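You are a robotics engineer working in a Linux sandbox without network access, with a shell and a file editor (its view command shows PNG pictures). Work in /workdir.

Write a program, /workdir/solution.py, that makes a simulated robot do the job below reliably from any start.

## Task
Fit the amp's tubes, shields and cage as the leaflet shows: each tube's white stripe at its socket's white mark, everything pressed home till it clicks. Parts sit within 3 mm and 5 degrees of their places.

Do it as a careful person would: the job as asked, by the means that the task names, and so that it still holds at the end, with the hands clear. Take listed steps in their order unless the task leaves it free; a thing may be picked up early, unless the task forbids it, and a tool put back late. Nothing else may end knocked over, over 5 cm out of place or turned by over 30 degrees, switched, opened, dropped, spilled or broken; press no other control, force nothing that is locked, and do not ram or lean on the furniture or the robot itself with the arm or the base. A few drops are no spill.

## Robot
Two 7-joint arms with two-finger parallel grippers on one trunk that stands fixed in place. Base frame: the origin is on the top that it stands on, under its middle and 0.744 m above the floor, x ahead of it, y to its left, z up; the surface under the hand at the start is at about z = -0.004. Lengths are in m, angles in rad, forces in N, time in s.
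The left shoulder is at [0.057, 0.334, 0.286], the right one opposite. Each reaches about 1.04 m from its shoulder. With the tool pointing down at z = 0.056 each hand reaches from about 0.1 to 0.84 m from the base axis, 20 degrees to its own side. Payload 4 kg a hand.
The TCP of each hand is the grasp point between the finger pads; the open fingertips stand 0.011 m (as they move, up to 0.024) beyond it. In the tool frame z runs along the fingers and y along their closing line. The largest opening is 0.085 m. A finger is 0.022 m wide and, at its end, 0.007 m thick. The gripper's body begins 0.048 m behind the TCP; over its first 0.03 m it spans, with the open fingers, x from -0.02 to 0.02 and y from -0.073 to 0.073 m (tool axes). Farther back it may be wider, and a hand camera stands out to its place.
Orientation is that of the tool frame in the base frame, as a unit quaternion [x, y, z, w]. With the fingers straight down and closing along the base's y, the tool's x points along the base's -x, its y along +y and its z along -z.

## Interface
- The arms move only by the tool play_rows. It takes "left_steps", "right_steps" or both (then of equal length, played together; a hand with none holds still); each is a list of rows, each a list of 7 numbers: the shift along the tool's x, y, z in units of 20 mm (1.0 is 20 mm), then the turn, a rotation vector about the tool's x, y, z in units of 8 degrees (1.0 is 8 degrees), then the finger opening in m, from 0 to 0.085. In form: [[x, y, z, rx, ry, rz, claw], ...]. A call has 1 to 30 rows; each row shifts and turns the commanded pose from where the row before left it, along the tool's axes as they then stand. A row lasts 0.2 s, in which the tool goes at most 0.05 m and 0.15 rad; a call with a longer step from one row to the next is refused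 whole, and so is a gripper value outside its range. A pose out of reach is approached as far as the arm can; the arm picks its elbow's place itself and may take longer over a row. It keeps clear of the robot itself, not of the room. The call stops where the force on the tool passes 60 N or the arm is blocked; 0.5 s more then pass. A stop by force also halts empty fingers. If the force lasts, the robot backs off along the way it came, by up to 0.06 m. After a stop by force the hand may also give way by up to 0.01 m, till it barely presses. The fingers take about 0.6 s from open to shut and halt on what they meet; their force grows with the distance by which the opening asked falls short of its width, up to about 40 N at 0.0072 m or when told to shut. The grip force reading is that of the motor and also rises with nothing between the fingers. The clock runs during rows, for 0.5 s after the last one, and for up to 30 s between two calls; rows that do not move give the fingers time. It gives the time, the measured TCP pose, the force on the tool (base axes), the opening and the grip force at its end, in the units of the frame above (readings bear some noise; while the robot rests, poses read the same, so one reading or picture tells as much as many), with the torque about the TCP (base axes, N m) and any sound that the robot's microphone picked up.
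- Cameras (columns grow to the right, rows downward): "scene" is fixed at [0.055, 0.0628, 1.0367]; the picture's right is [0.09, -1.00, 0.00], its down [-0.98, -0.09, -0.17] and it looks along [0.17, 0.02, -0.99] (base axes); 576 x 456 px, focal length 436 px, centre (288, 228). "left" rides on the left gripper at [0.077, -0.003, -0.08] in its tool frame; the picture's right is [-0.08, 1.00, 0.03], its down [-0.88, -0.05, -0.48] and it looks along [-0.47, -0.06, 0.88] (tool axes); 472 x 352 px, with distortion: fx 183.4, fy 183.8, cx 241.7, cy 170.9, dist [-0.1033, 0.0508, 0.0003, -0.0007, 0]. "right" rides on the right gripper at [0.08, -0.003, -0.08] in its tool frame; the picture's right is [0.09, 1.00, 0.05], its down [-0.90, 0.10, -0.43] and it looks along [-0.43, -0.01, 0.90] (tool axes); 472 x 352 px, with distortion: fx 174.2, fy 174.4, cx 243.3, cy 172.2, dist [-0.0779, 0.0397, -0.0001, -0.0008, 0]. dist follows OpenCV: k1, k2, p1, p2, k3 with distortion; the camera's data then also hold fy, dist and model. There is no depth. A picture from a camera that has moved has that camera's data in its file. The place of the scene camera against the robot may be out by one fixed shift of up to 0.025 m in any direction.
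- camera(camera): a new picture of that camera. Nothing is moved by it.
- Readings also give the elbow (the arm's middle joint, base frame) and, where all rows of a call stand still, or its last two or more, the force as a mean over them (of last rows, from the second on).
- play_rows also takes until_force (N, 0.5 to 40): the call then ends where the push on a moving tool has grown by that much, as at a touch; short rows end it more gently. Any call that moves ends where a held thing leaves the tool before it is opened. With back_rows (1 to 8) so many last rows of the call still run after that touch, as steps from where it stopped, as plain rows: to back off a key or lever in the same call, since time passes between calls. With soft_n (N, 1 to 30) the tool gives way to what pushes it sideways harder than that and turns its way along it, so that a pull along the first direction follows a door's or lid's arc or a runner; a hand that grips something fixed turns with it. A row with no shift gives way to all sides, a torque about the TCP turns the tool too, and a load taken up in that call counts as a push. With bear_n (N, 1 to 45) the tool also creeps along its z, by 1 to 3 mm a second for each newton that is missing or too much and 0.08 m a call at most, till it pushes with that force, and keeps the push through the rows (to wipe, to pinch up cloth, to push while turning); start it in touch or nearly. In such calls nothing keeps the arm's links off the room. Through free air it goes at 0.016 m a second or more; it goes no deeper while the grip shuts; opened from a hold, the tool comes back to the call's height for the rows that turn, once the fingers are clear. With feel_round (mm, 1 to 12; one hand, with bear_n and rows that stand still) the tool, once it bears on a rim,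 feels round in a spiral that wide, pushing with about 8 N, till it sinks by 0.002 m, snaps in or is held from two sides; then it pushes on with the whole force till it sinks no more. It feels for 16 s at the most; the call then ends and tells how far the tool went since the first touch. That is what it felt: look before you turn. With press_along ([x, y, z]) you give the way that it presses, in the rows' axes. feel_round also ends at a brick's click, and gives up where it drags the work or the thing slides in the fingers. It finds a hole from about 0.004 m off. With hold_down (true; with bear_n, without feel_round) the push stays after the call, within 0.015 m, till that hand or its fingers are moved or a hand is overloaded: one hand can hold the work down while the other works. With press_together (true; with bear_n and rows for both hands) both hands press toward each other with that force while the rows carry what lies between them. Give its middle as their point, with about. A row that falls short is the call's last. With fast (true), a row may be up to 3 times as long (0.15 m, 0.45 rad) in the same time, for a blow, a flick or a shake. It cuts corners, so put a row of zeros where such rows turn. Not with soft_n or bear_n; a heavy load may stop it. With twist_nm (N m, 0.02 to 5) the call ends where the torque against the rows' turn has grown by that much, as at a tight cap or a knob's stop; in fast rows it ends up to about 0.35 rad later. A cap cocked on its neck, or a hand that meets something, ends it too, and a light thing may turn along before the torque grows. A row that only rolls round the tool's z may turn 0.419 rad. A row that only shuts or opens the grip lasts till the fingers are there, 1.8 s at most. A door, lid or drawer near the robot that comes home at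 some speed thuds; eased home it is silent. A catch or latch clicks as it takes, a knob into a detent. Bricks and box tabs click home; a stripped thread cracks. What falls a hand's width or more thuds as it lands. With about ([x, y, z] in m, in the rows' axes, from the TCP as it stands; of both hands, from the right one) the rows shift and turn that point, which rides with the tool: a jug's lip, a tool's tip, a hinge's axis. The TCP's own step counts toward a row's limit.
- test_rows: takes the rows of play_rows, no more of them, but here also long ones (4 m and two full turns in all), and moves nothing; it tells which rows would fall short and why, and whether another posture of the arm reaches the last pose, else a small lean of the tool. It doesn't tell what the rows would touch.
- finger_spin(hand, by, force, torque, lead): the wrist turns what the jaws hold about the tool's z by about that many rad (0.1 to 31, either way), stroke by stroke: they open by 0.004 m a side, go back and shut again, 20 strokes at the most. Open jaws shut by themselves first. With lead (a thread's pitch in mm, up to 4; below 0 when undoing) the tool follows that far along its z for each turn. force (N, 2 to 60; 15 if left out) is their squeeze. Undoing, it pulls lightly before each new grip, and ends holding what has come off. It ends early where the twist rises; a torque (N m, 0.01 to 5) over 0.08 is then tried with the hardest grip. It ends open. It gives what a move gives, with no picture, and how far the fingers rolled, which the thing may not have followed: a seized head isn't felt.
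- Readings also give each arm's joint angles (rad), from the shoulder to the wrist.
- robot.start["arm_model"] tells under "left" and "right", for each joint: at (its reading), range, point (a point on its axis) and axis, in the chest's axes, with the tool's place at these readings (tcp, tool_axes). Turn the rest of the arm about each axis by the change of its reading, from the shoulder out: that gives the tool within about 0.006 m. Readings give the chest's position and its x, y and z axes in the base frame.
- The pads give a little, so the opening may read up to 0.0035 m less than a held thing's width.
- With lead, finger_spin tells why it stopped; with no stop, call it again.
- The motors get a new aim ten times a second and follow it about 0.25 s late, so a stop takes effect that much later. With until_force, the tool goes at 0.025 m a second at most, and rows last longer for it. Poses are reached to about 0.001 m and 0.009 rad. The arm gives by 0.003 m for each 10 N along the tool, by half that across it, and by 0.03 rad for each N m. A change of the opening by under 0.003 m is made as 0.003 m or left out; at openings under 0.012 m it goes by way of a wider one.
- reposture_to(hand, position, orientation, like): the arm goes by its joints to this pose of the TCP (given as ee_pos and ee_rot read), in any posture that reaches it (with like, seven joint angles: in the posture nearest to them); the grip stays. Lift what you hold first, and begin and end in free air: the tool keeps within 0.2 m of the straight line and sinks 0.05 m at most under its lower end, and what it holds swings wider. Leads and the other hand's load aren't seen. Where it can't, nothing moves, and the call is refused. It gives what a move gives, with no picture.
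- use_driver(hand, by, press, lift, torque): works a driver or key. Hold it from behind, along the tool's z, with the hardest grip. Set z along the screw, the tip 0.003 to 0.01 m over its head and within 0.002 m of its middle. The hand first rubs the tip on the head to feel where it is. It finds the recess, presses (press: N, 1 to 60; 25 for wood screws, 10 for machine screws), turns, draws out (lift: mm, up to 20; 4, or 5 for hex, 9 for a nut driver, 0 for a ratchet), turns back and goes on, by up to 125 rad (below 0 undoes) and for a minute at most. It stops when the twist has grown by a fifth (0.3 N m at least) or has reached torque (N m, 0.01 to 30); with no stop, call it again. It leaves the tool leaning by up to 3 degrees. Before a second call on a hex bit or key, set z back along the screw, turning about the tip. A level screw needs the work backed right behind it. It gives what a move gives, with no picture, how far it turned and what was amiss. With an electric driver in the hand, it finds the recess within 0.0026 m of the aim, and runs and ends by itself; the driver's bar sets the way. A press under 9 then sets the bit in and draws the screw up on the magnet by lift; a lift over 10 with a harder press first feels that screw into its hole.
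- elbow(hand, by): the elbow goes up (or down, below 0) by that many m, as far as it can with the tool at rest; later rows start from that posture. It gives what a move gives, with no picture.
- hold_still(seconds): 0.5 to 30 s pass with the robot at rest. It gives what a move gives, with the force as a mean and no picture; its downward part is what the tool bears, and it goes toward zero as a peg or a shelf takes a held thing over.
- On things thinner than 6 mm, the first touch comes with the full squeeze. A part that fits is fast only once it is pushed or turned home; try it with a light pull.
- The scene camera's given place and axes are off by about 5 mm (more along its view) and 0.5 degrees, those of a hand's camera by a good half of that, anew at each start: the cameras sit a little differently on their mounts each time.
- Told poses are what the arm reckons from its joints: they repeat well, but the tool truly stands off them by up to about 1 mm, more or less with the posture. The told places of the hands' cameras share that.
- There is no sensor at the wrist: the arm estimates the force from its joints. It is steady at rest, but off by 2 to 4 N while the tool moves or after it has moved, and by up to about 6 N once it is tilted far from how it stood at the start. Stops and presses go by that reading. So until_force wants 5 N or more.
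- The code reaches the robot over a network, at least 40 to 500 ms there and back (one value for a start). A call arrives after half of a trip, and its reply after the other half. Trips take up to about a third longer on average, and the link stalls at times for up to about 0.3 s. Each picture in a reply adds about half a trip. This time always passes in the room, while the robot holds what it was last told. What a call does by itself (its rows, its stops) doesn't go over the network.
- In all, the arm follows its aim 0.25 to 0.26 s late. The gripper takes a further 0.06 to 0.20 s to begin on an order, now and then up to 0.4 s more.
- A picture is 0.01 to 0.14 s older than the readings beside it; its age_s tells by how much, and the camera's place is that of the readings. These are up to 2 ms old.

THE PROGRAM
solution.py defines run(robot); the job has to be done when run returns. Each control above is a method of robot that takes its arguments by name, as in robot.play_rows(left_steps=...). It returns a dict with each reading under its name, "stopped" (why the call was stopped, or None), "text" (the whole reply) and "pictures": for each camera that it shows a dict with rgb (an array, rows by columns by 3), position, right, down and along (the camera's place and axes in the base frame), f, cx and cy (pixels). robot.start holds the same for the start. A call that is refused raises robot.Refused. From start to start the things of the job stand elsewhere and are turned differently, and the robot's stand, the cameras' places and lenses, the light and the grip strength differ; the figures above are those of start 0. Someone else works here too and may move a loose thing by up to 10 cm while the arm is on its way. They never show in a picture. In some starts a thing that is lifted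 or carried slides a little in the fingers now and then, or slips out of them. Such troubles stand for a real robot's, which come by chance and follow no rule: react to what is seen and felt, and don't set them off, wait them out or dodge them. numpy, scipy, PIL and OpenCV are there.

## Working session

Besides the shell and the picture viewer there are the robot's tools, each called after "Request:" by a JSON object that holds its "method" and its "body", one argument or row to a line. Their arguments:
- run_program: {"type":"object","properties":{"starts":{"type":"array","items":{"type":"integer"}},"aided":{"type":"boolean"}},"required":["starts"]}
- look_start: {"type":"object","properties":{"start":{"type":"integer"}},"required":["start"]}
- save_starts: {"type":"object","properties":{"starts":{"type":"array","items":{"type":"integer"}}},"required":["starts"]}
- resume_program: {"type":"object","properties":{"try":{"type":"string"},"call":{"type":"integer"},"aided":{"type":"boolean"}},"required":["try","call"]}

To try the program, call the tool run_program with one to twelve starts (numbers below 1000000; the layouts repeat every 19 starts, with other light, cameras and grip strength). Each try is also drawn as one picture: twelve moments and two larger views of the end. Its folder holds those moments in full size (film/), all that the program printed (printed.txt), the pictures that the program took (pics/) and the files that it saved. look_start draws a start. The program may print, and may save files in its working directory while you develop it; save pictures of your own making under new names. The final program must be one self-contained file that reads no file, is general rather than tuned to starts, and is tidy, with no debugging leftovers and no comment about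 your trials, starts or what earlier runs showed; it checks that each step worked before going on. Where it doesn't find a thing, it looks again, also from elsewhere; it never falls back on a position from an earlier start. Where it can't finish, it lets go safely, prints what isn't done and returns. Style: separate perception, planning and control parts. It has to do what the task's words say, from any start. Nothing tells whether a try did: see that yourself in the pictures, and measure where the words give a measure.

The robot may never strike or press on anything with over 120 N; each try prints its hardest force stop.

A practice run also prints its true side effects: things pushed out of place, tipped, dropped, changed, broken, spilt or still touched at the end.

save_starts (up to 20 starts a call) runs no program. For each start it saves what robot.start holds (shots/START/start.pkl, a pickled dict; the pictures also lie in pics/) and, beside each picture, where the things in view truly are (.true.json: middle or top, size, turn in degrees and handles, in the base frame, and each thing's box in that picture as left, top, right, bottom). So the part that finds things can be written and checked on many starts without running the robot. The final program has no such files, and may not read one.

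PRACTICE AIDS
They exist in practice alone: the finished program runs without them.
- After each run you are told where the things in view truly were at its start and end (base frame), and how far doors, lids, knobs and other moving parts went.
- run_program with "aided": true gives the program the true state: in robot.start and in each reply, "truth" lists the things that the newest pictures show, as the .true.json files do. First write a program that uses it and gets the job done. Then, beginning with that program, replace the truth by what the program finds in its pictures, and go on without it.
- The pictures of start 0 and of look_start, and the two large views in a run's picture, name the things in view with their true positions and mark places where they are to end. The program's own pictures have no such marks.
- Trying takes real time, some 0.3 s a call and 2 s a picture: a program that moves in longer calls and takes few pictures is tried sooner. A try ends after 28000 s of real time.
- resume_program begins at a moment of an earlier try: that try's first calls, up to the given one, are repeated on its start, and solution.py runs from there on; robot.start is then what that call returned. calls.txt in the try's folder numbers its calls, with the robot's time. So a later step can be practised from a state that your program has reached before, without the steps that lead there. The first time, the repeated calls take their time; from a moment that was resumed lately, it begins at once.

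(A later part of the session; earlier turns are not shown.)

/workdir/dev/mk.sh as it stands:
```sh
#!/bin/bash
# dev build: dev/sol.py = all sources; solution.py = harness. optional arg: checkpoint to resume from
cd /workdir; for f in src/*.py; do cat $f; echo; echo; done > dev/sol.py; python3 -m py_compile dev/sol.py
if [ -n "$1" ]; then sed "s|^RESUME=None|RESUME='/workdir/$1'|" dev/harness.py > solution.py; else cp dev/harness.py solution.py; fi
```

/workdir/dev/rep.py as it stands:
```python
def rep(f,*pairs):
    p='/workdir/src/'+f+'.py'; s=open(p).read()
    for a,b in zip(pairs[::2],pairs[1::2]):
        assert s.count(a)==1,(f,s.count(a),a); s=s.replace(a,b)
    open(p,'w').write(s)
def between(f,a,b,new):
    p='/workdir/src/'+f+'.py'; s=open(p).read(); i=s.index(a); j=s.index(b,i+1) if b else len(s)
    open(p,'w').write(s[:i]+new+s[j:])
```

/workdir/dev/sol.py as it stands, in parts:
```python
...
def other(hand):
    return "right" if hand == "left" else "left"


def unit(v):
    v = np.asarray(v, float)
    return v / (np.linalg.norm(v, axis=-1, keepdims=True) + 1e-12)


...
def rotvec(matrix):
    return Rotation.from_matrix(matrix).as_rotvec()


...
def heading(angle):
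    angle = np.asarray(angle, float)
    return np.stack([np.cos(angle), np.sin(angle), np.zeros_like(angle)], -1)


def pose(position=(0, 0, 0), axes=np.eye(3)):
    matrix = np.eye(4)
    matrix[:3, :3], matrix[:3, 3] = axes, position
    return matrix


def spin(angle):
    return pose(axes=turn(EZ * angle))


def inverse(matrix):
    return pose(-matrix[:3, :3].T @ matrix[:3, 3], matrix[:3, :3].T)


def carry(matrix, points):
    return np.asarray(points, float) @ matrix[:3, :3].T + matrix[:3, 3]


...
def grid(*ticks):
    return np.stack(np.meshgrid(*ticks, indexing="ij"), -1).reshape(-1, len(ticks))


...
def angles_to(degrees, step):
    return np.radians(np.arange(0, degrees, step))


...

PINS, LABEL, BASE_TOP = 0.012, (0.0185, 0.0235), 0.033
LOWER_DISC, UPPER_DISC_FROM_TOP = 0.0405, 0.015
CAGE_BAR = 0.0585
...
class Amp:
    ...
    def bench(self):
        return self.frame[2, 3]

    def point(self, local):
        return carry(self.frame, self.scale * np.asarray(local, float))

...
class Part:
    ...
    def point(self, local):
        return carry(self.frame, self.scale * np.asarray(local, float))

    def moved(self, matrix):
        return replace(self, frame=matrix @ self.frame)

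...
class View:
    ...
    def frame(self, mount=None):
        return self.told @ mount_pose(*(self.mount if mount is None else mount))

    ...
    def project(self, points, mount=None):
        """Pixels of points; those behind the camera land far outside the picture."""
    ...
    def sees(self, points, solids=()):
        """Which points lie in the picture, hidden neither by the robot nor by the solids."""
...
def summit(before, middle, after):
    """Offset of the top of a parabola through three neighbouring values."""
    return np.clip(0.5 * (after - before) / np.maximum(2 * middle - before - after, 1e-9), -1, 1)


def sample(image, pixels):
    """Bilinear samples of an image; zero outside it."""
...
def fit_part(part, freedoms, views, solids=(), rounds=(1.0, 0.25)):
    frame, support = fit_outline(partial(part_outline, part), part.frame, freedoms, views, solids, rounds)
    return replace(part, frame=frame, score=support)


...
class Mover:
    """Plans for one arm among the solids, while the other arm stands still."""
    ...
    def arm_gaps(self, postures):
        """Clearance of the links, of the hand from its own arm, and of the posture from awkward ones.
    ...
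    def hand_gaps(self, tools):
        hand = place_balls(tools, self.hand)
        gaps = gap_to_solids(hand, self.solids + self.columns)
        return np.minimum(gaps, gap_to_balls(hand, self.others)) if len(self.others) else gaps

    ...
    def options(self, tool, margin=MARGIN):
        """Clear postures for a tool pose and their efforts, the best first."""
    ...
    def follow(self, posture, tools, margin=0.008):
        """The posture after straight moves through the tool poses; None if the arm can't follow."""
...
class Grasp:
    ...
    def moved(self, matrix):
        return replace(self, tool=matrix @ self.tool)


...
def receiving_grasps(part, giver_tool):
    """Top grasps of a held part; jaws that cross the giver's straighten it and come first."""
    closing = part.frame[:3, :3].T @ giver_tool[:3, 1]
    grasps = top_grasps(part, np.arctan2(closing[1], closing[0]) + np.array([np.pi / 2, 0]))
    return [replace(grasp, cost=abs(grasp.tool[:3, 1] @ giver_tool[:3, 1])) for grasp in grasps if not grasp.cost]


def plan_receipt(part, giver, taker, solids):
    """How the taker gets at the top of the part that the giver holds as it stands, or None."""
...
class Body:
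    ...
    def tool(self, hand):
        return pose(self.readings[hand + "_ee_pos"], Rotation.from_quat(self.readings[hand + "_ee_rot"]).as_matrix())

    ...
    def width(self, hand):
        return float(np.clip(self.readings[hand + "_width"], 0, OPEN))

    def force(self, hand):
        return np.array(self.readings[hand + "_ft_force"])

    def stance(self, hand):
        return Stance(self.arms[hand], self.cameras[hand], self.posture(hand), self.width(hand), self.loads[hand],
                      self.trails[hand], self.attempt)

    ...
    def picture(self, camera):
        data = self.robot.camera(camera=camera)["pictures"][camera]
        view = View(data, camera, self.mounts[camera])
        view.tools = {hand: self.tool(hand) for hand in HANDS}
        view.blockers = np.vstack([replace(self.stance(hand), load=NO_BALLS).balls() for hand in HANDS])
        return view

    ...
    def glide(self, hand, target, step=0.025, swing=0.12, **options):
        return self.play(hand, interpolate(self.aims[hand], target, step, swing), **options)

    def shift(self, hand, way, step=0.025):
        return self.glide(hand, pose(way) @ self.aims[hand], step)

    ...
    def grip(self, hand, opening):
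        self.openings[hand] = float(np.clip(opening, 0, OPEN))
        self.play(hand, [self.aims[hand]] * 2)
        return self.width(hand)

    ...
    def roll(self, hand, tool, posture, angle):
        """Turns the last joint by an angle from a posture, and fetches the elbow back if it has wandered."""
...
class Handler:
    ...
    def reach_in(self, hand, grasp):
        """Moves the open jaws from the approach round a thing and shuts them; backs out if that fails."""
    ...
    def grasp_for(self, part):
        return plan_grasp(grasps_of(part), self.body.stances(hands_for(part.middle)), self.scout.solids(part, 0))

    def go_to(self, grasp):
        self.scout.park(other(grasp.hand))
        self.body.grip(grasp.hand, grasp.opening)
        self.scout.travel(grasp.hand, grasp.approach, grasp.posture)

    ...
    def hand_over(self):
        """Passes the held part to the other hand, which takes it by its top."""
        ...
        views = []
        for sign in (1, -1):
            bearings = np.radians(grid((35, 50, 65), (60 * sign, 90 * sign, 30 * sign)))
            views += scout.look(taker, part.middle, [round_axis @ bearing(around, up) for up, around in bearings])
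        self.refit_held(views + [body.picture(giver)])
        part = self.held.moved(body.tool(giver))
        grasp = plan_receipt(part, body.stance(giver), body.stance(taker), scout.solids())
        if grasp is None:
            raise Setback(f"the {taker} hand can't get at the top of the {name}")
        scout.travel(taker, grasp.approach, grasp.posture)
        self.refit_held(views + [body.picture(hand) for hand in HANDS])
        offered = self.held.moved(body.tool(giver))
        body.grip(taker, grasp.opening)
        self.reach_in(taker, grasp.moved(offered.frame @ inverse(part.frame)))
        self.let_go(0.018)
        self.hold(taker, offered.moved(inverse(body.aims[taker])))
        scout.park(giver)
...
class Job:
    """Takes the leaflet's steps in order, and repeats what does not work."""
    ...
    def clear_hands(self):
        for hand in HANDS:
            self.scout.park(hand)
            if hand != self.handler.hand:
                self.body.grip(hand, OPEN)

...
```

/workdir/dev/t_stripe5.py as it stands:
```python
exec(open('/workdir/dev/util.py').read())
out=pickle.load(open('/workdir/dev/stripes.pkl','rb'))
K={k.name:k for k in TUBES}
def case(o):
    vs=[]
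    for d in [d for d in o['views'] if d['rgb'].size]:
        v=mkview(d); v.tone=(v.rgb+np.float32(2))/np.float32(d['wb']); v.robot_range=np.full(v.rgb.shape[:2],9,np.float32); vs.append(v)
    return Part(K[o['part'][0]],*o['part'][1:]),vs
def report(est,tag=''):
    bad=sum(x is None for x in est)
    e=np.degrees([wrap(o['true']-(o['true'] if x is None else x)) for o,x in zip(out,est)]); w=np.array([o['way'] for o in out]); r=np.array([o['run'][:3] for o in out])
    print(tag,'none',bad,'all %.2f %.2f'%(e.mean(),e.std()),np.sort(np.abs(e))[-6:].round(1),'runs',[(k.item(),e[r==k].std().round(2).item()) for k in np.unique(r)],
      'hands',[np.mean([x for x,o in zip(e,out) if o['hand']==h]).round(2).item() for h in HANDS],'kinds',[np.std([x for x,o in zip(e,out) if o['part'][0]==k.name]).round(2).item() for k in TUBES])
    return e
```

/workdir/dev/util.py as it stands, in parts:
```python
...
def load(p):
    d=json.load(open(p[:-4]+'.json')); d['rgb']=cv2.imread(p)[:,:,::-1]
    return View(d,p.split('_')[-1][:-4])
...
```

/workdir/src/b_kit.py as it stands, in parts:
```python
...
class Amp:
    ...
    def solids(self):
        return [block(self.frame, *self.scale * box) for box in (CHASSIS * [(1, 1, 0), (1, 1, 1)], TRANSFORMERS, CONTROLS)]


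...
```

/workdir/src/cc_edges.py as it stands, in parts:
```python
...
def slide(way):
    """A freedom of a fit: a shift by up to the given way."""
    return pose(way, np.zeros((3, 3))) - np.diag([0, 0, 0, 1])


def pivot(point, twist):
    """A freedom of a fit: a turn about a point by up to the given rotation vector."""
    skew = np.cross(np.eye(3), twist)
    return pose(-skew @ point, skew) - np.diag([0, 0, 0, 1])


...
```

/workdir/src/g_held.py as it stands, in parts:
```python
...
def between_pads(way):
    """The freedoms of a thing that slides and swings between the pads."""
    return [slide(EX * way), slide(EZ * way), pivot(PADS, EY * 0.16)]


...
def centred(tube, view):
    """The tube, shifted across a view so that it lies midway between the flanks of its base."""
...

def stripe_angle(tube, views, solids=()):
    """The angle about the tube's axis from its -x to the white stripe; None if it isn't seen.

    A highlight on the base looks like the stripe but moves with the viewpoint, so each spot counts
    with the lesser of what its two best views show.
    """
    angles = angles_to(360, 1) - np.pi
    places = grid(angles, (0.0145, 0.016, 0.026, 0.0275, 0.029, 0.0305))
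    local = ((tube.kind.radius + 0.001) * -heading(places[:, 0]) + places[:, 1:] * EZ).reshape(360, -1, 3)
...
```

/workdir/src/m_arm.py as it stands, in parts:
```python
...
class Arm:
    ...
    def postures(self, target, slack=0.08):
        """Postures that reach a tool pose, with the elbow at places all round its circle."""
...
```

```bash
cd /workdir; for r in runs/030_*; do echo $r $(grep ' pressed ' $r/log.txt | head -4 | sed 's/.* c\([0-9]*\) t.*pushes=\[\(.*\)\] click=\(.\).*/c\1:\2\3/' | awk '{print $1 $NF}') $(grep -A3 -m1 ' verify ' $r/log.txt | grep checkpoint | cut -d' ' -f2); done; cat dev/extra_drop.py; cat dev/rep.py; ls runs/030_start65/n/ck*
```

```text
runs/030_start39 c187:21.T c280:24.T c372:14.T c547:25.T c202
runs/030_start42 c252:13.T c379:10.T c501:3.8.T c588:-2.Tc588:-2.T c265
runs/030_start44 c196:15.T c295:26.T c392:16.T c680:14.T c209
runs/030_start55 c190:27.T c314:34.T c431:29.T c553:34.T c205
runs/030_start56 c233:32.T c354:25.T c434:33.T c545:26.T c246
runs/030_start58 c181:10.T c270:10.T c436:11.T c534:-1.Tc534:-1.T c196
runs/030_start62 c204:4.6.T c299:1.6.T c374:10.T c488:2.7.T c217
runs/030_start64 c193:22.T c297:30.T c376:22.T c476:22.T c207
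runs/030_start65 c202:21.T c304:20.T c383:16.T c458:18.T c215
runs/030_start66 c216:35.T c356:34.T c459:36.T c577:37.T c232
runs/030_start67 c189:16.T c472:15.T c639:19.T c735:23.T c204
runs/030_start68 c202:21.T c327:32.T c422:30.T c638:36.T c215
DONE=set(); START=0
_init=sol.Job.__init__
def init(j,robot):
    global START
    START=int(np.asarray(robot.start['pictures']['scene']['rgb']).astype(int).sum()%840); _init(j,robot); sol.note('forced',k=START)
sol.Job.__init__=init
def want(h,mode):
    i=len(h.scout.bench.seated); k=START
    if i in DONE or (i+k)%7 not in (0,2,5) or (i+k//2)%3!=mode: return False
    DONE.add(i); sol.note('forced',mode=mode,step=i); return True
def drop(h):
    h.body.grip(h.hand,h.body.width(h.hand)+0.012); raise sol.Setback('forced drop')
_hover,_line,_over,_bare=sol.Handler.hover,sol.Handler.line_up,sol.Handler.hand_over,sol.Handler.is_barely_held
def hover(h,seat):
    t=_hover(h,seat)
    if want(h,0): drop(h)
    return t
def line(h,t):
    t=_line(h,t)
    if want(h,1): drop(h)
    return t
def over(h):
    if want(h,2):
        b=h.body; r=np.random.default_rng(START); to=h.scout.bench.amp.point([r.uniform(-.04,.02),r.uniform(-.13,.13),.19 if h.held.kind.is_tube else .24])
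        h.scout.park(sol.other(h.hand))
        t=sol.pose(to-h.held.moved(b.tool(h.hand)).middle)@b.tool(h.hand); q=b.mover(h.hand,h.scout.solids()).options(t)[0]
        if len(q): h.scout.travel(h.hand,t,q[0]); drop(h)
    _over(h)
def bare(h):
    i=len(h.scout.bench.seated)
    if i==START%4 and ('b',i) not in DONE: DONE.add(('b',i)); return True
    return _bare(h)
sol.Handler.hover,sol.Handler.line_up,sol.Handler.hand_over,sol.Handler.is_barely_held=hover,line,over,bare
def rep(f,*pairs):
    p='/workdir/src/'+f+'.py'; s=open(p).read()
    for a,b in zip(pairs[::2],pairs[1::2]):
        assert s.count(a)==1,(f,s.count(a),a); s=s.replace(a,b)
    open(p,'w').write(s)
def between(f,a,b,new):
    p='/workdir/src/'+f+'.py'; s=open(p).read(); i=s.index(a); j=s.index(b,i+1) if b else len(s)
    open(p,'w').write(s[:i]+new+s[j:])
runs/030_start65/n/ck_0.pkl
runs/030_start65/n/ck_205.pkl
runs/030_start65/n/ck_215.pkl
runs/030_start65/n/ck_307.pkl
runs/030_start65/n/ck_319.pkl
runs/030_start65/n/ck_386.pkl
runs/030_start65/n/ck_396.pkl
runs/030_start65/n/ck_461.pkl
runs/030_start65/n/ck_47.pkl
runs/030_start65/n/ck_474.pkl
runs/030_start65/n/ck_484.pkl
runs/030_start65/n/ck_567.pkl
runs/030_start65/n/ck_714.pkl
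runs/030_start65/n/ck_725.pkl
runs/030_start65/n/ck_805.pkl
runs/030_start65/n/ck_815.pkl
runs/030_start65/n/ck_898.pkl
runs/030_start65/n/ck_909.pkl
```

```bash
cd /workdir; cat > dev/extra_x.py <<'E'
def work(j):
    b,s,h=j.body,j.scout,j.handler; seat=s.bench.seated[-1]; spy=b.robot
    def T(tag):
        b.picture('scene'); b.picture(g.hand)
        print(tag,[(t['name'][:7],t['centre'],t['yaw'],t['tilt']) for t in spy.truth if 'chassis' in t['name'] or ('preamp' in t['name'] and np.linalg.norm((t['centre']-seat.middle)[:2])<.01)],b.force(g.hand),b.readings[g.hand+'_wrist_torque'],b.width(g.hand))
    j.clear_hands()
    g=h.grasp_for(seat); print(g.cost,g.hand,g.opening); h.go_to(g); T('before'); h.reach_in(g.hand,g); T('shut')
    print(b.glide(g.hand,b.aims[g.hand]@sol.spin(np.radians(6)),swing=0.02,twist_nm=0.3)); T('twisted')
    print(np.degrees(sol.rotvec((sol.inverse(g.tool)@b.tool(g.hand))[:3,:3])))
    b.grip(g.hand,g.opening); T('open'); b.grip(g.hand,0); T('shut')
    for i in range(14):
        st=b.shift(g.hand,sol.EZ*0.002); print(i,st,b.force(g.hand),b.tool(g.hand)[2,3]-g.tool[2,3],b.readings.get('heard'))
    T('pulled')
sol.Job.work=work
E
dev/mk.sh runs/030_start66/n/ck_232.pkl; sed -i -e '/^#EXTRA/r dev/extra_x.py' solution.py
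```

```text
(no output)
```

Request:
{"method": "resume_program", "body": {
  "try": "030_start66",
  "call": 232,
  "aided": true
}}

```text
start 66: the program ran to its end; ended at 631 s after 38 calls; force stops 0; side effects: amp preamp a is still touched; picture: runs/031_start66/film.png
truly, at the start (base frame, m): preamp tube middle [0.244, 0.241, 0.012], turned -5.0 degrees; preamp tube middle [0.487, 0.264, 0.012], turned -129.0 degrees; power tube middle [0.387, 0.295, 0.013], turned 67.0 degrees; rectifier tube middle [0.318, 0.191, 0.014], turned 111.0 degrees; tube shield middle [0.16, -0.181, 0.017], turned -105.0 degrees; tube shield middle [0.275, -0.209, 0.017], turned 98.0 degrees; tube cage middle [0.407, -0.286, 0.024], turned 164.0 degrees; amp chassis middle [0.37, 0.003, 0.062], turned -96.0 degrees; leaflet middle [0.617, -0.014, 0.126], turned -96.0 degrees; tube holder middle [0.383, 0.241, 0.009], turned -103.0 degrees; black tone knob middle [0.492, 0.322, 0.005], turned -117.0 degrees; gold volume knob middle [0.413, 0.368, 0.005], turned -105.0 degrees; black tone knob middle [0.349, 0.398, 0.005], turned -106.0 degrees
truly, at the end (base frame, m): preamp tube middle [0.353, 0.114, 0.125], turned -97.0 degrees; preamp tube middle [0.487, 0.264, 0.012], turned -129.0 degrees; power tube middle [0.387, 0.295, 0.013], turned 67.0 degrees; rectifier tube middle [0.318, 0.191, 0.014], turned 111.0 degrees; tube shield middle [0.16, -0.181, 0.017], turned -105.0 degrees; tube shield middle [0.275, -0.209, 0.017], turned 98.0 degrees; tube cage middle [0.407, -0.286, 0.024], turned 164.0 degrees; amp chassis middle [0.368, 0.008, 0.078], turned -97.0 degrees; tube holder middle [0.383, 0.241, 0.009], turned -103.0 degrees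; black tone knob middle [0.492, 0.322, 0.005], turned -117.0 degrees; leaflet middle [0.617, -0.014, 0.126], turned -96.0 degrees; gold volume knob middle [0.413, 0.368, 0.005], turned -105.0 degrees; black tone knob middle [0.349, 0.398, 0.005], turned -106.0 degrees; gold volume knob middle [0.222, 0.432, 0.005], turned -74.0 degrees; soapbar pickup middle [0.41, 0.467, 0.012], turned 2.0 degrees; soapbar pickup middle [0.509, 0.445, 0.012], turned -4.0 degrees
0.11547592466614731 left 0.04842479080535706
before [('preamp ', [0.354, 0.113, 0.097], -96.0, 0), ('amp cha', [0.37, 0.003, 0.062], -96.0, 0)] [-1.8 -0.2  2.3] [-0.06, -0.19, 0.08] 0.0485
shut [('preamp ', [0.354, 0.113, 0.097], -96.0, 0), ('amp cha', [0.37, 0.003, 0.062], -96.0, 0)] [ 0.5 -0.3  4.2] [0.02, 0.04, 0.04] 0.0275
stopped in row 3 (left hand): the torque grew by the amount asked; the commanded pose is now the measured one
twisted [('preamp ', [0.354, 0.113, 0.097], -96.0, 0), ('amp cha', [0.37, 0.003, 0.062], -96.0, 0)] [ 0.  -0.9  2.7] [0.14, -0.04, 0.04] 0.0275
[-0.1618  0.0088  0.3875]
open [('preamp ', [0.354, 0.113, 0.097], -96.0, 0), ('amp cha', [0.37, 0.003, 0.062], -96.0, 0)] [ 0.  -0.9  2.7] [0.12, -0.04, 0.06] 0.0485
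shut [('preamp ', [0.354, 0.113, 0.097], -96.0, 0), ('amp cha', [0.37, 0.003, 0.062], -96.0, 0)] [ 0.  -0.9  3. ] [0.13, -0.05, 0.07] 0.0275
0 None [ 1.1 -1.4 -3.3] 0.0007528642479987524 snap
1 None [  1.9  -1.5 -10. ] 0.0007528642479987524 snap
2 None [  0.7  -1.4 -16.9] 0.0008528642479987414 snap
3 None [ -0.1  -2.3 -19.3] 0.002152864247998737 snap
4 None [  1.   -3.1 -21.7] 0.00295286424799876 snap
5 None [  1.8  -3.8 -21.7] 0.005052864247998751 snap
6 None [  0.8  -2.  -21. ] 0.0070528642479987524 snap
7 None [  0.6  -4.5 -21.6] 0.009152864247998743 snap
8 None [  0.7  -4.4 -21.7] 0.011052864247998756 snap
9 None [  1.4  -4.6 -22. ] 0.012952864247998741 snap
10 None [  1.   -6.2 -21.5] 0.014852864247998754 snap
11 None [  0.7  -8.4 -19.3] 0.02405286424799874 snap
12 None [  0.7  -6.4 -23.5] 0.025752864247998747 snap
13 None [  0.9  -6.8 -23.2] 0.027952864247998754 snap
pulled [('preamp ', [0.353, 0.114, 0.125], -97.0, 6), ('amp cha', [0.368, 0.008, 0.078], -97.0, 6)] [  0.9  -6.8 -23.2] [0.05, 0.11, 0.01] 0.0275
```

```bash
cd /workdir
sed -n 60,158p src/cc_edges.py; cat > /tmp/e.py <<'E'
exec(open('/workdir/dev/rep.py').read())
between('g_held','def stripe_angle',None,'''def stripe_middle(white, near, radius):
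    """The degree midway between the stripe's edges in a profile round a base, and how well their distance suits."""
    rise, edges = ndimage.gaussian_filter1d(white, 2, order=1, mode="wrap"), []
    for side in (-1, 1):
        degrees = near + 9 * side + np.arange(-8, 9)
        steepness = -side * rise[degrees % 360]
        peak = 1 + steepness[1:-1].argmax()
        edges.append(degrees[peak] + summit(*steepness[peak - 1:peak + 2]))
    return np.mean(edges), 1 / (1 + ((np.radians(edges[1] - edges[0]) * radius - STRIPE_WIDTH) / 0.0007) ** 4)


def stripe_angle(tube, views, solids=()):
    """The angle about the tube's axis from its -x to the white stripe; None if it isn't seen.

    A highlight on the base looks like the stripe but moves with the viewpoint, so each spot counts
    with the lesser of what its two best views show.
    """
    angles, radius = angles_to(360, 1), tube.kind.radius + 0.001
    places = grid(angles, (0.0145, 0.016, 0.026, 0.0275, 0.029, 0.0305))
    local = (radius * heading(places[:, 0]) + places[:, 1:] * EZ).reshape(360, -1, 3)
    facing, whites = [], []
    for view in views:
        points = centred(tube, view).point(local)
        whites.append(np.median(sample(view.tone, view.project(points)).min(-1), axis=1))
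        toward = unit(carry(inverse(tube.frame), view.eye) * [1, 1, 0])
        facing.append(np.where(view.sees(points, solids).all(1), heading(angles) @ toward, 0))
    level = np.log(ndimage.uniform_filter1d(whites, 7, mode="wrap") + 0.1)
    ridges = ndimage.uniform_filter1d(level, 9, mode="wrap") - np.maximum(np.roll(level, 17, 1), np.roll(level, -17, 1))
    order = np.argsort(facing, axis=0)[-2:]
    facing, ridges = (np.take_along_axis(np.array(values), order, 0) for values in (facing, ridges))
    evidence = np.where(facing.min(0) > 0.35, ridges.min(0), 0)
    peak = evidence.argmax()
    DEBUG["stripe"] = evidence[peak], np.roll(evidence, -peak)[20:-20].max()  # DEV
    if evidence[peak] < 0.15:
        return None
    middles, trust = np.array([stripe_middle(whites[k], peak, radius) for k in order[:, peak]]).T
    DEBUG["stripes"] = middles - 180, facing[:, peak], trust, order[:, peak]  # DEV
    return np.radians(np.average(middles, weights=trust * facing[:, peak] ** 6) - 180)
''')
rep('b_kit','''PINS, LABEL, BASE_TOP = 0.012, (0.0185, 0.0235), 0.033
''','''PINS, BASE_TOP, STRIPE_WIDTH = 0.012, 0.033, 0.0048
''')
E
grep -n LABEL src/*; python3 /tmp/e.py; cat > /tmp/a.py <<'E'
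exec(open('/workdir/dev/t_stripe5.py').read())
import time
report([stripe_angle(*case(o)) for o in out],'plain')
rng=np.random.default_rng(0)
def slid(p): 
    a=rng.uniform(0,6.3)
    return p.moved(pose([.0025*np.cos(a),0,-.0025])@expm(pivot(PADS,EY*rng.normal(0,.05))))
def steadied(p,v):
    w=copy(v); w.drift=0
    s0=fit_part(p,[slide(EX*.0005),slide(EY*.0005)],[w]).score
    q=fit_part(p,between_pads(.006)+[slide(EY*.0005)],[w],(),(1,.4,.15))
    if q.score>s0+M: w.told=p.frame@inverse(q.frame)@v.told
    return w
def est(p,vs):
    s=stripe_angle(p,vs)
    near=[v for v in vs if s is None or unit(carry(inverse(p.frame),v.eye)*[1,1,0])@-heading(s)>.2]
    return stripe_angle(p,[steadied(p,v) for v in near])
C=[case(o) for o in out]; S=[slid(p) for p,_ in C]
e=report([stripe_angle(q,vs) for q,(p,vs) in zip(S,C)],'slid'); print((abs(e)>3).mean())
for M in (0.1,):
    t=time.time()
    e=report([est(p,vs) for p,vs in C],'steadied plain'); print((abs(e)>3).mean())
    e=report([est(q,vs) for q,(p,vs) in zip(S,C)],'steadied slid'); print((abs(e)>3).mean(),time.time()-t)
E
python3 /tmp/a.py | cut -c1-110
```

```text
def pivot(point, twist):
    """A freedom of a fit: a turn about a point by up to the given rotation vector."""
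    skew = np.cross(np.eye(3), twist)
    return pose(-skew @ point, skew) - np.diag([0, 0, 0, 1])


def on_bench(point, way, angle):
    return [slide(EX * way), slide(EY * way), pivot(point, EZ * angle)]


class EdgeSearch:
    """The edges that lie across an outline in several views, and how the freedoms shift the outline."""

    STEP = 0.5

    def __init__(self, outline, frame, freedoms, views, solids):
        found, whole = [], 1e-9
        for view in views:
            pieces = carry(frame, outline(carry(inverse(frame), view.eye)))
            pixels = view.project(pieces)
            lengths = np.linalg.norm(pixels[:, 0] - pixels[:, -1], axis=1)
            seen = view.sees(pieces, solids).all(1) & (lengths > 1)
            whole += np.minimum(lengths / 5, 1).sum()
            if seen.any():
                middles, pixels = pieces[seen].mean(1), pixels[seen]
                normals = unit(np.gradient(pixels, axis=1)[..., ::-1] * [1, -1])
                moved = view.project(np.array([middles] + [middles + 0.01 * carry(f, middles) for f in freedoms]))
                slopes = ((moved[1:] - moved[0]) * normals.mean(1)).sum(-1).T / 0.01
                if any(view.drift for view in views):
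                    slopes = np.hstack([slopes, view.drift * normals.mean(1)])
                found.append((view, pixels, normals, slopes, np.minimum(lengths[seen] / 5, 1)))
        self.count = sum(len(f[1]) for f in found)
        if not self.count:
            return
        self.slopes, self.weights = np.vstack([f[3] for f in found]), np.concatenate([f[4] for f in found])
        self.in_sight = self.weights.sum() / whole
        reach = min(int(np.linalg.norm(self.slopes, axis=1).max() * 1.2) + 5, 50)
        self.offsets = np.arange(-reach, reach + 0.1, self.STEP)
        colours = np.vstack([sample(view.tone, pixels[:, :, None] + normals[:, :, None] * self.offsets[:, None]).mean(1)
                             for view, pixels, normals, _, _ in found])
        rise = np.sqrt((np.gradient(colours, self.STEP, axis=1) ** 2).mean(-1))
        before, after = np.roll(rise, 1, axis=1), np.roll(rise, -1, axis=1)
        contrast = (rise / (colours.mean(-1) + 0.15)) ** 2
        self.strength = contrast / (contrast + 0.045 ** 2) * (rise >= before) * (rise > after)
        self.places = self.offsets + self.STEP * summit(before, rise, after)

    def spread(self, sigma):
        taps = np.arange(-int(6 * sigma), int(6 * sigma) + 1) * self.STEP
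        spread = np.exp(ndimage.grey_dilation(np.log(self.strength + 1e-6), mode="nearest",
                                              structure=-0.5 * (taps[None] / sigma) ** 2))
        spread[:, [0, -1]] = 0
        return np.float32(spread)

    def support(self, trials, sigma):
        """For each row of values the share of the outline that lies on edges."""
        columns = np.clip(np.float32(trials @ self.slopes.T - self.offsets[0]) / self.STEP, 0, len(self.offsets) - 1)
        rows = np.tile(np.arange(self.count, dtype=np.float32), (len(trials), 1))
        return cv2.remap(self.spread(sigma), columns, rows, cv2.INTER_LINEAR) @ self.weights / self.weights.sum()

    def merit(self, values):
        """The support beyond what the pictures' edges give by chance."""
        chance = self.spread(0.7).mean(1) @ self.weights / self.weights.sum()
        return float((self.support(values[None], 0.7)[0] - chance) / (1 - chance)) * min(1, self.in_sight / 0.5)

    def best(self):
        """The values with the most support: a random search that narrows, then least squares."""
        random, count = np.random.default_rng(0), self.slopes.shape[1]
        span = np.median(np.linalg.norm(self.slopes, axis=1))
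        trials = np.vstack([np.zeros(count), random.uniform(-1, 1, (60 * count ** 2, count))])
        for scatter in (0.15, 0.06, 0.025):
            kept = trials[np.argsort(-self.support(trials, max(0.7, scatter * span * 0.6)))[:12]]
            trials = np.vstack([kept, kept.repeat(8 * count, 0) + random.normal(0, scatter, (96 * count, count))])
        values, every = kept[0], np.arange(self.count)
        for sigma in (1.0, 1.0, 0.8, 0.8, 0.7, 0.7):
            pull = self.strength * np.exp(-0.5 * ((self.places - (self.slopes @ values)[:, None]) / sigma) ** 2)
            nearest = pull.argmax(1)
            weighted = self.slopes.T * (pull[every, nearest] * self.weights)
            values = np.linalg.solve(weighted @ self.slopes + 2 * np.eye(count), weighted @ self.places[every, nearest])
        return values


def fit_outline(outline, frame, freedoms, views, solids=(), rounds=(1.0, 0.25)):
    """The pose near `frame` at which the outline lies best on the pictures' edges, and its support.

    Views that may have drifted are brought into line with it.
    """
    support = 0.0
    for share in rounds:
        search = EdgeSearch(outline, frame, np.multiply(freedoms, share), views, solids)
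        if search.count < 8:
            return frame, 0.0
        values = search.best()
        frame = expm(np.tensordot(values[:len(freedoms)] * share, freedoms, 1)) @ frame
        support = search.merit(values)
        for view in views:
            view.centre = view.centre + view.drift * values[-2:]
    return frame, support
src/b_kit.py:19:PINS, LABEL, BASE_TOP = 0.012, (0.0185, 0.0235), 0.033
src/f_bench.py:79:                   (*LABEL, side - 0.003, base + 0.1), (PINS, BASE_TOP, 0.005, base + 0.55),
plain none 0 all 0.05 1.03 [2.5 2.7 2.8 3.1 5.  6.3] runs [('020', 0.87), ('021', 1.04), ('023', 1.14), ('025'
slid none 17 all -0.35 3.28 [10.8 11.6 12.8 13.5 18.6 25.5] runs [('020', 0.57), ('021', 1.65), ('023', 4.65),
0.09743589743589744
steadied plain none 1 all 0.05 0.95 [2.3 2.5 2.7 2.9 3.1 6.3] runs [('020', 0.88), ('021', 0.76), ('023', 1.16
0.010256410256410256
steadied slid none 4 all 0.34 4.75 [ 2.5  2.6  2.7  3.6  6.2 64.9] runs [('020', 0.8), ('021', 0.77), ('023', 
0.015384615384615385 20.584945678710938
```

```bash
cd /workdir; sed -i 's/^PINS, BASE_TOP, STRIPE_WIDTH = 0.012, 0.033, 0.0048/PINS, LABEL, BASE_TOP = 0.012, (0.0185, 0.0235), 0.033\nSTRIPE_WIDTH, FACET = 0.0048, np.radians(18)/' src/b_kit.py; cat src/m_arm.py | sed -n 1,106p; cat > /tmp/a.py <<'E'
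exec(open('/workdir/dev/util.py').read())
for f in sorted(glob.glob('/workdir/runs/030_*/log.txt')):
    L=open(f).read().splitlines()
    for i,l in enumerate(L):
        if "can't get at" in l:
            c=L[i+1].split()[1][1:]; j=pickle.load(open(f.replace('log.txt',f'n/ck_{c}.pkl'),'rb')); b,h=j.body,j.handler
            g,t=b.stance(h.hand),b.stance(other(h.hand)); part=h.held.moved(b.tool(h.hand)); S=j.scout.solids()
            print(f[-19:-8],L[i-1].split('TRUTH')[0][-75:],part.axis,plan_receipt(part,g,t,S) is not None)
            mover=Mover(replace(t,width=2*part.radius+.022),replace(g,load=NO_BALLS),S)
            for gr in receiving_grasps(part,b.tool(h.hand)):
                P=mover.arm.postures(gr.approach)
                print('   ',mover.hand_gaps(np.array([gr.tool,gr.approach])),len(P),len(P) and np.sort(mover.arm_gaps(P))[-3:],len(P) and [mover.follow(p,[gr.tool]) is not None for p in mover.options(gr.approach)[0]])
E
python3 /tmp/a.py
```

```text
# ======================================================================================
# Planning: the arms
# ======================================================================================

LEVER = 0.3


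def split_zyz(matrices):
    """Both ways to write each rotation as turns about z, y and z."""
    m = matrices
    first = np.stack([np.arctan2(m[:, 1, 2], m[:, 0, 2]), np.arccos(np.clip(m[:, 2, 2], -1, 1)),
                      np.arctan2(m[:, 2, 1], -m[:, 2, 0])], -1)
    return first, wrap(first * [1, -1, 1] + [np.pi, 0, np.pi])


class Arm:
    """Kinematics of one arm in the base frame. Postures are rows of seven joint angles.

    The wrist is kept bent to one side, so that no move leads through its straight, singular posture.
    """

    def __init__(self, model, chest):
        self.at = np.array(model["at"])
        self.low, self.high = np.array(model["range"]).T
        self.low[5] = 0.2
        self.points = carry(chest, model["point"])
        self.axes = unit(np.array(model["axis"]) @ chest[:3, :3].T)
        tool_axes = Rotation.from_matrix(np.array(model["tool_axes"]).T).as_matrix()
        self.tool = chest @ pose(model["tcp"], tool_axes)
        self.skew = np.array([np.cross(np.eye(3), axis) for axis in self.axes])
        points, axes, tool = (x[0] for x in self.forward(np.zeros(7)))
        self.signs = np.sign(axes[np.arange(7), [2, 1, 2, 1, 2, 1, 2]])
        self.shoulder = np.append(points[0, :2], points[1, 2])
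        self.upper, self.fore = points[3, 2] - points[1, 2], points[5, 2] - points[3, 2]
        self.hand = tool[2, 3] - points[5, 2]
        self.upright = tool[:3, :3]

    def forward(self, postures):
        """Joint points, joint axes and tool poses."""
        change = np.atleast_2d(postures) - self.at
        count = len(change)
        sines, versines = np.sin(change)[..., None, None], 1 - np.cos(change)[..., None, None]
        rotation, shift = np.tile(np.eye(3), (count, 1, 1)), np.zeros((count, 3))
        points, axes = np.empty((2, count, 7, 3))
        for i, skew in enumerate(self.skew):
            points[:, i] = rotation @ self.points[i] + shift
            axes[:, i] = rotation @ self.axes[i]
            rotation = rotation @ (np.eye(3) + sines[:, i] * skew + versines[:, i] * (skew @ skew))
            shift = points[:, i] - rotation @ self.points[i]
        tools = np.tile(np.eye(4), (count, 1, 1))
        tools[:, :3, :3] = rotation @ self.tool[:3, :3]
        tools[:, :3, 3] = rotation @ self.tool[:3, 3] + shift
        return points, axes, tools

    def slack(self, postures):
        """Distance to the nearest joint limit."""
        return np.minimum(postures - self.low, self.high - postures).min(-1)

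    @staticmethod
    def _jacobians(points, axes, tools):
        return np.concatenate([np.cross(axes, tools[:, None, :3, 3] - points), LEVER * axes], -1)

    def leverage(self, postures):
        """The tool's travel per radian in its weakest direction; zero in a singular posture."""
        return np.linalg.svd(self._jacobians(*self.forward(postures)), compute_uv=False)[:, -1]

    def settle(self, postures, targets, rounds=4):
        """Least change of the postures that puts the tool at the targets, and whether it does."""
        postures = np.array(np.atleast_2d(postures), float)
        for _ in range(rounds):
            points, axes, tools = self.forward(postures)
            error = np.hstack([targets[..., :3, 3] - tools[:, :3, 3],
                               LEVER * rotvec(targets[..., :3, :3] @ tools[:, :3, :3].transpose(0, 2, 1))])
            jacobian = self._jacobians(points, axes, tools)
            normal = jacobian.transpose(0, 2, 1) @ jacobian + 1e-5 * np.eye(6)
            postures += np.clip((jacobian @ np.linalg.solve(normal, error[..., None]))[..., 0], -0.4, 0.4)
        return postures, np.linalg.norm(error, axis=1) < 0.002

    def bend(self, target):
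        """The elbow's angle for a tool pose."""
        span = np.linalg.norm(target[:3, 3] - self.hand * target[:3, 2] - self.shoulder)
        return np.arccos(np.clip((span ** 2 - self.upper ** 2 - self.fore ** 2) / (2 * self.upper * self.fore), -1, 1))

    def has_room_for(self, target):
        return 0.45 < self.bend(target) < self.high[3] - 0.05

    def postures(self, target, slack=0.08):
        """Postures that reach a tool pose, with the elbow at places all round its circle."""
        line = target[:3, 3] - self.hand * target[:3, 2] - self.shoulder
        span, bend = np.linalg.norm(line), self.bend(target)
        if not self.has_room_for(target):
            return np.empty((0, 7))
        along = (self.upper ** 2 - self.fore ** 2 + span ** 2) / (2 * span)
        outward = heading(np.radians(np.arange(-126, 127, 14))) @ axes_from(line, EZ).T
        upper = unit(along * unit(line) + np.sqrt(self.upper ** 2 - along ** 2) * outward)
        hinge = unit(np.cross(upper, line))
        shoulder = np.stack([np.cross(hinge, upper), hinge, upper], -1)
        wrist = (shoulder @ turn(EY * bend)).transpose(0, 2, 1) @ target[:3, :3] @ self.upright.T
        elbow = np.full((len(upper), 1), bend)
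        found = np.vstack([np.hstack([a, elbow, b]) for a in split_zyz(shoulder) for b in split_zyz(wrist)])
        found *= self.signs
        found = found[self.slack(found) > slack - 0.05]
        if not len(found):
            return found
        found, reached = self.settle(found, target, 3)
        return found[reached & (self.slack(found) > slack)]
030_start42 age hand=left score=0.6471 shift=[ 0.0029 -0.0004  0.0036] both=(0.6122 0)  [-0.0288 -0.997   0.0713] False
    [-0.0004 -0.0014] 10 [0.0236 0.0236 0.0236] [True, True, True, True, True, True, True, True]
    [-0.0004 -0.0014] 9 [0.0236 0.0236 0.0236] [True, True, True, True, True, True, True]
030_start44 ield hand=left score=0.5005 shift=[ 0.0045 -0.0015  0.0019] both=(0.555 0)  [-0.0368 -0.881   0.4717] False
    [0.037 0.06 ] 0 0 0
    [0.037 0.06 ] 0 0 0
    [0.0243 0.06  ] 0 0 0
    [0.0243 0.0562] 0 0 0
030_start44  cage hand=left score=0.62 shift=[ 0.0023 -0.0029  0.0049] both=(0.5543 0)  [-0.0304 -0.8146  0.5793] False
    [0.06   0.0401] 0 0 0
    [0.06 0.06] 0 0 0
030_start56 cage hand=left score=0.506 shift=[ 0.0041 -0.0019  0.0061] both=(0.4983 0)  [-0.0277 -0.8515  0.5237] False
    [0.06  0.048] 0 0 0
    [0.06 0.06] 0 0 0
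030_start64 r cage hand=left score=0.7287 shift=[0.0011 0.0001 0.0027] both=(0.6019 0)  [-0.0074 -0.993   0.118 ] False
    [0.0007 0.0016] 17 [0.0364 0.0364 0.0364] [True, True, True, True, True, True, True, True, True, True, True, True, False]
    [0.0007 0.0016] 17 [0.0364 0.0364 0.0364] [True, True, True, True, True, True, True, True, True, True, True, True, False]
030_start68 eld hand=left score=0.4712 shift=[-0.0009  0.0007  0.0018] both=(0.4845 0)  [ 0.4068 -0.9131  0.0268] False
    [0.0153 0.0033] 15 [0.0038 0.0038 0.0038] []
    [0.0086 0.0033] 15 [0.004 0.004 0.004] []
    [0.0178 0.0009] 8 [0.0038 0.0038 0.0038] []
    [-0.0075 -0.0174] 15 [0.0039 0.0039 0.0039] []
030_start68 and=left score=0.5531 shift=[ 0.0069 -0.0003  0.0082] both=(0.3818 0.5365)  [-0.0017 -0.8786  0.4776] False
    [0.06   0.0573] 0 0 0
    [0.06 0.06] 0 0 0
```

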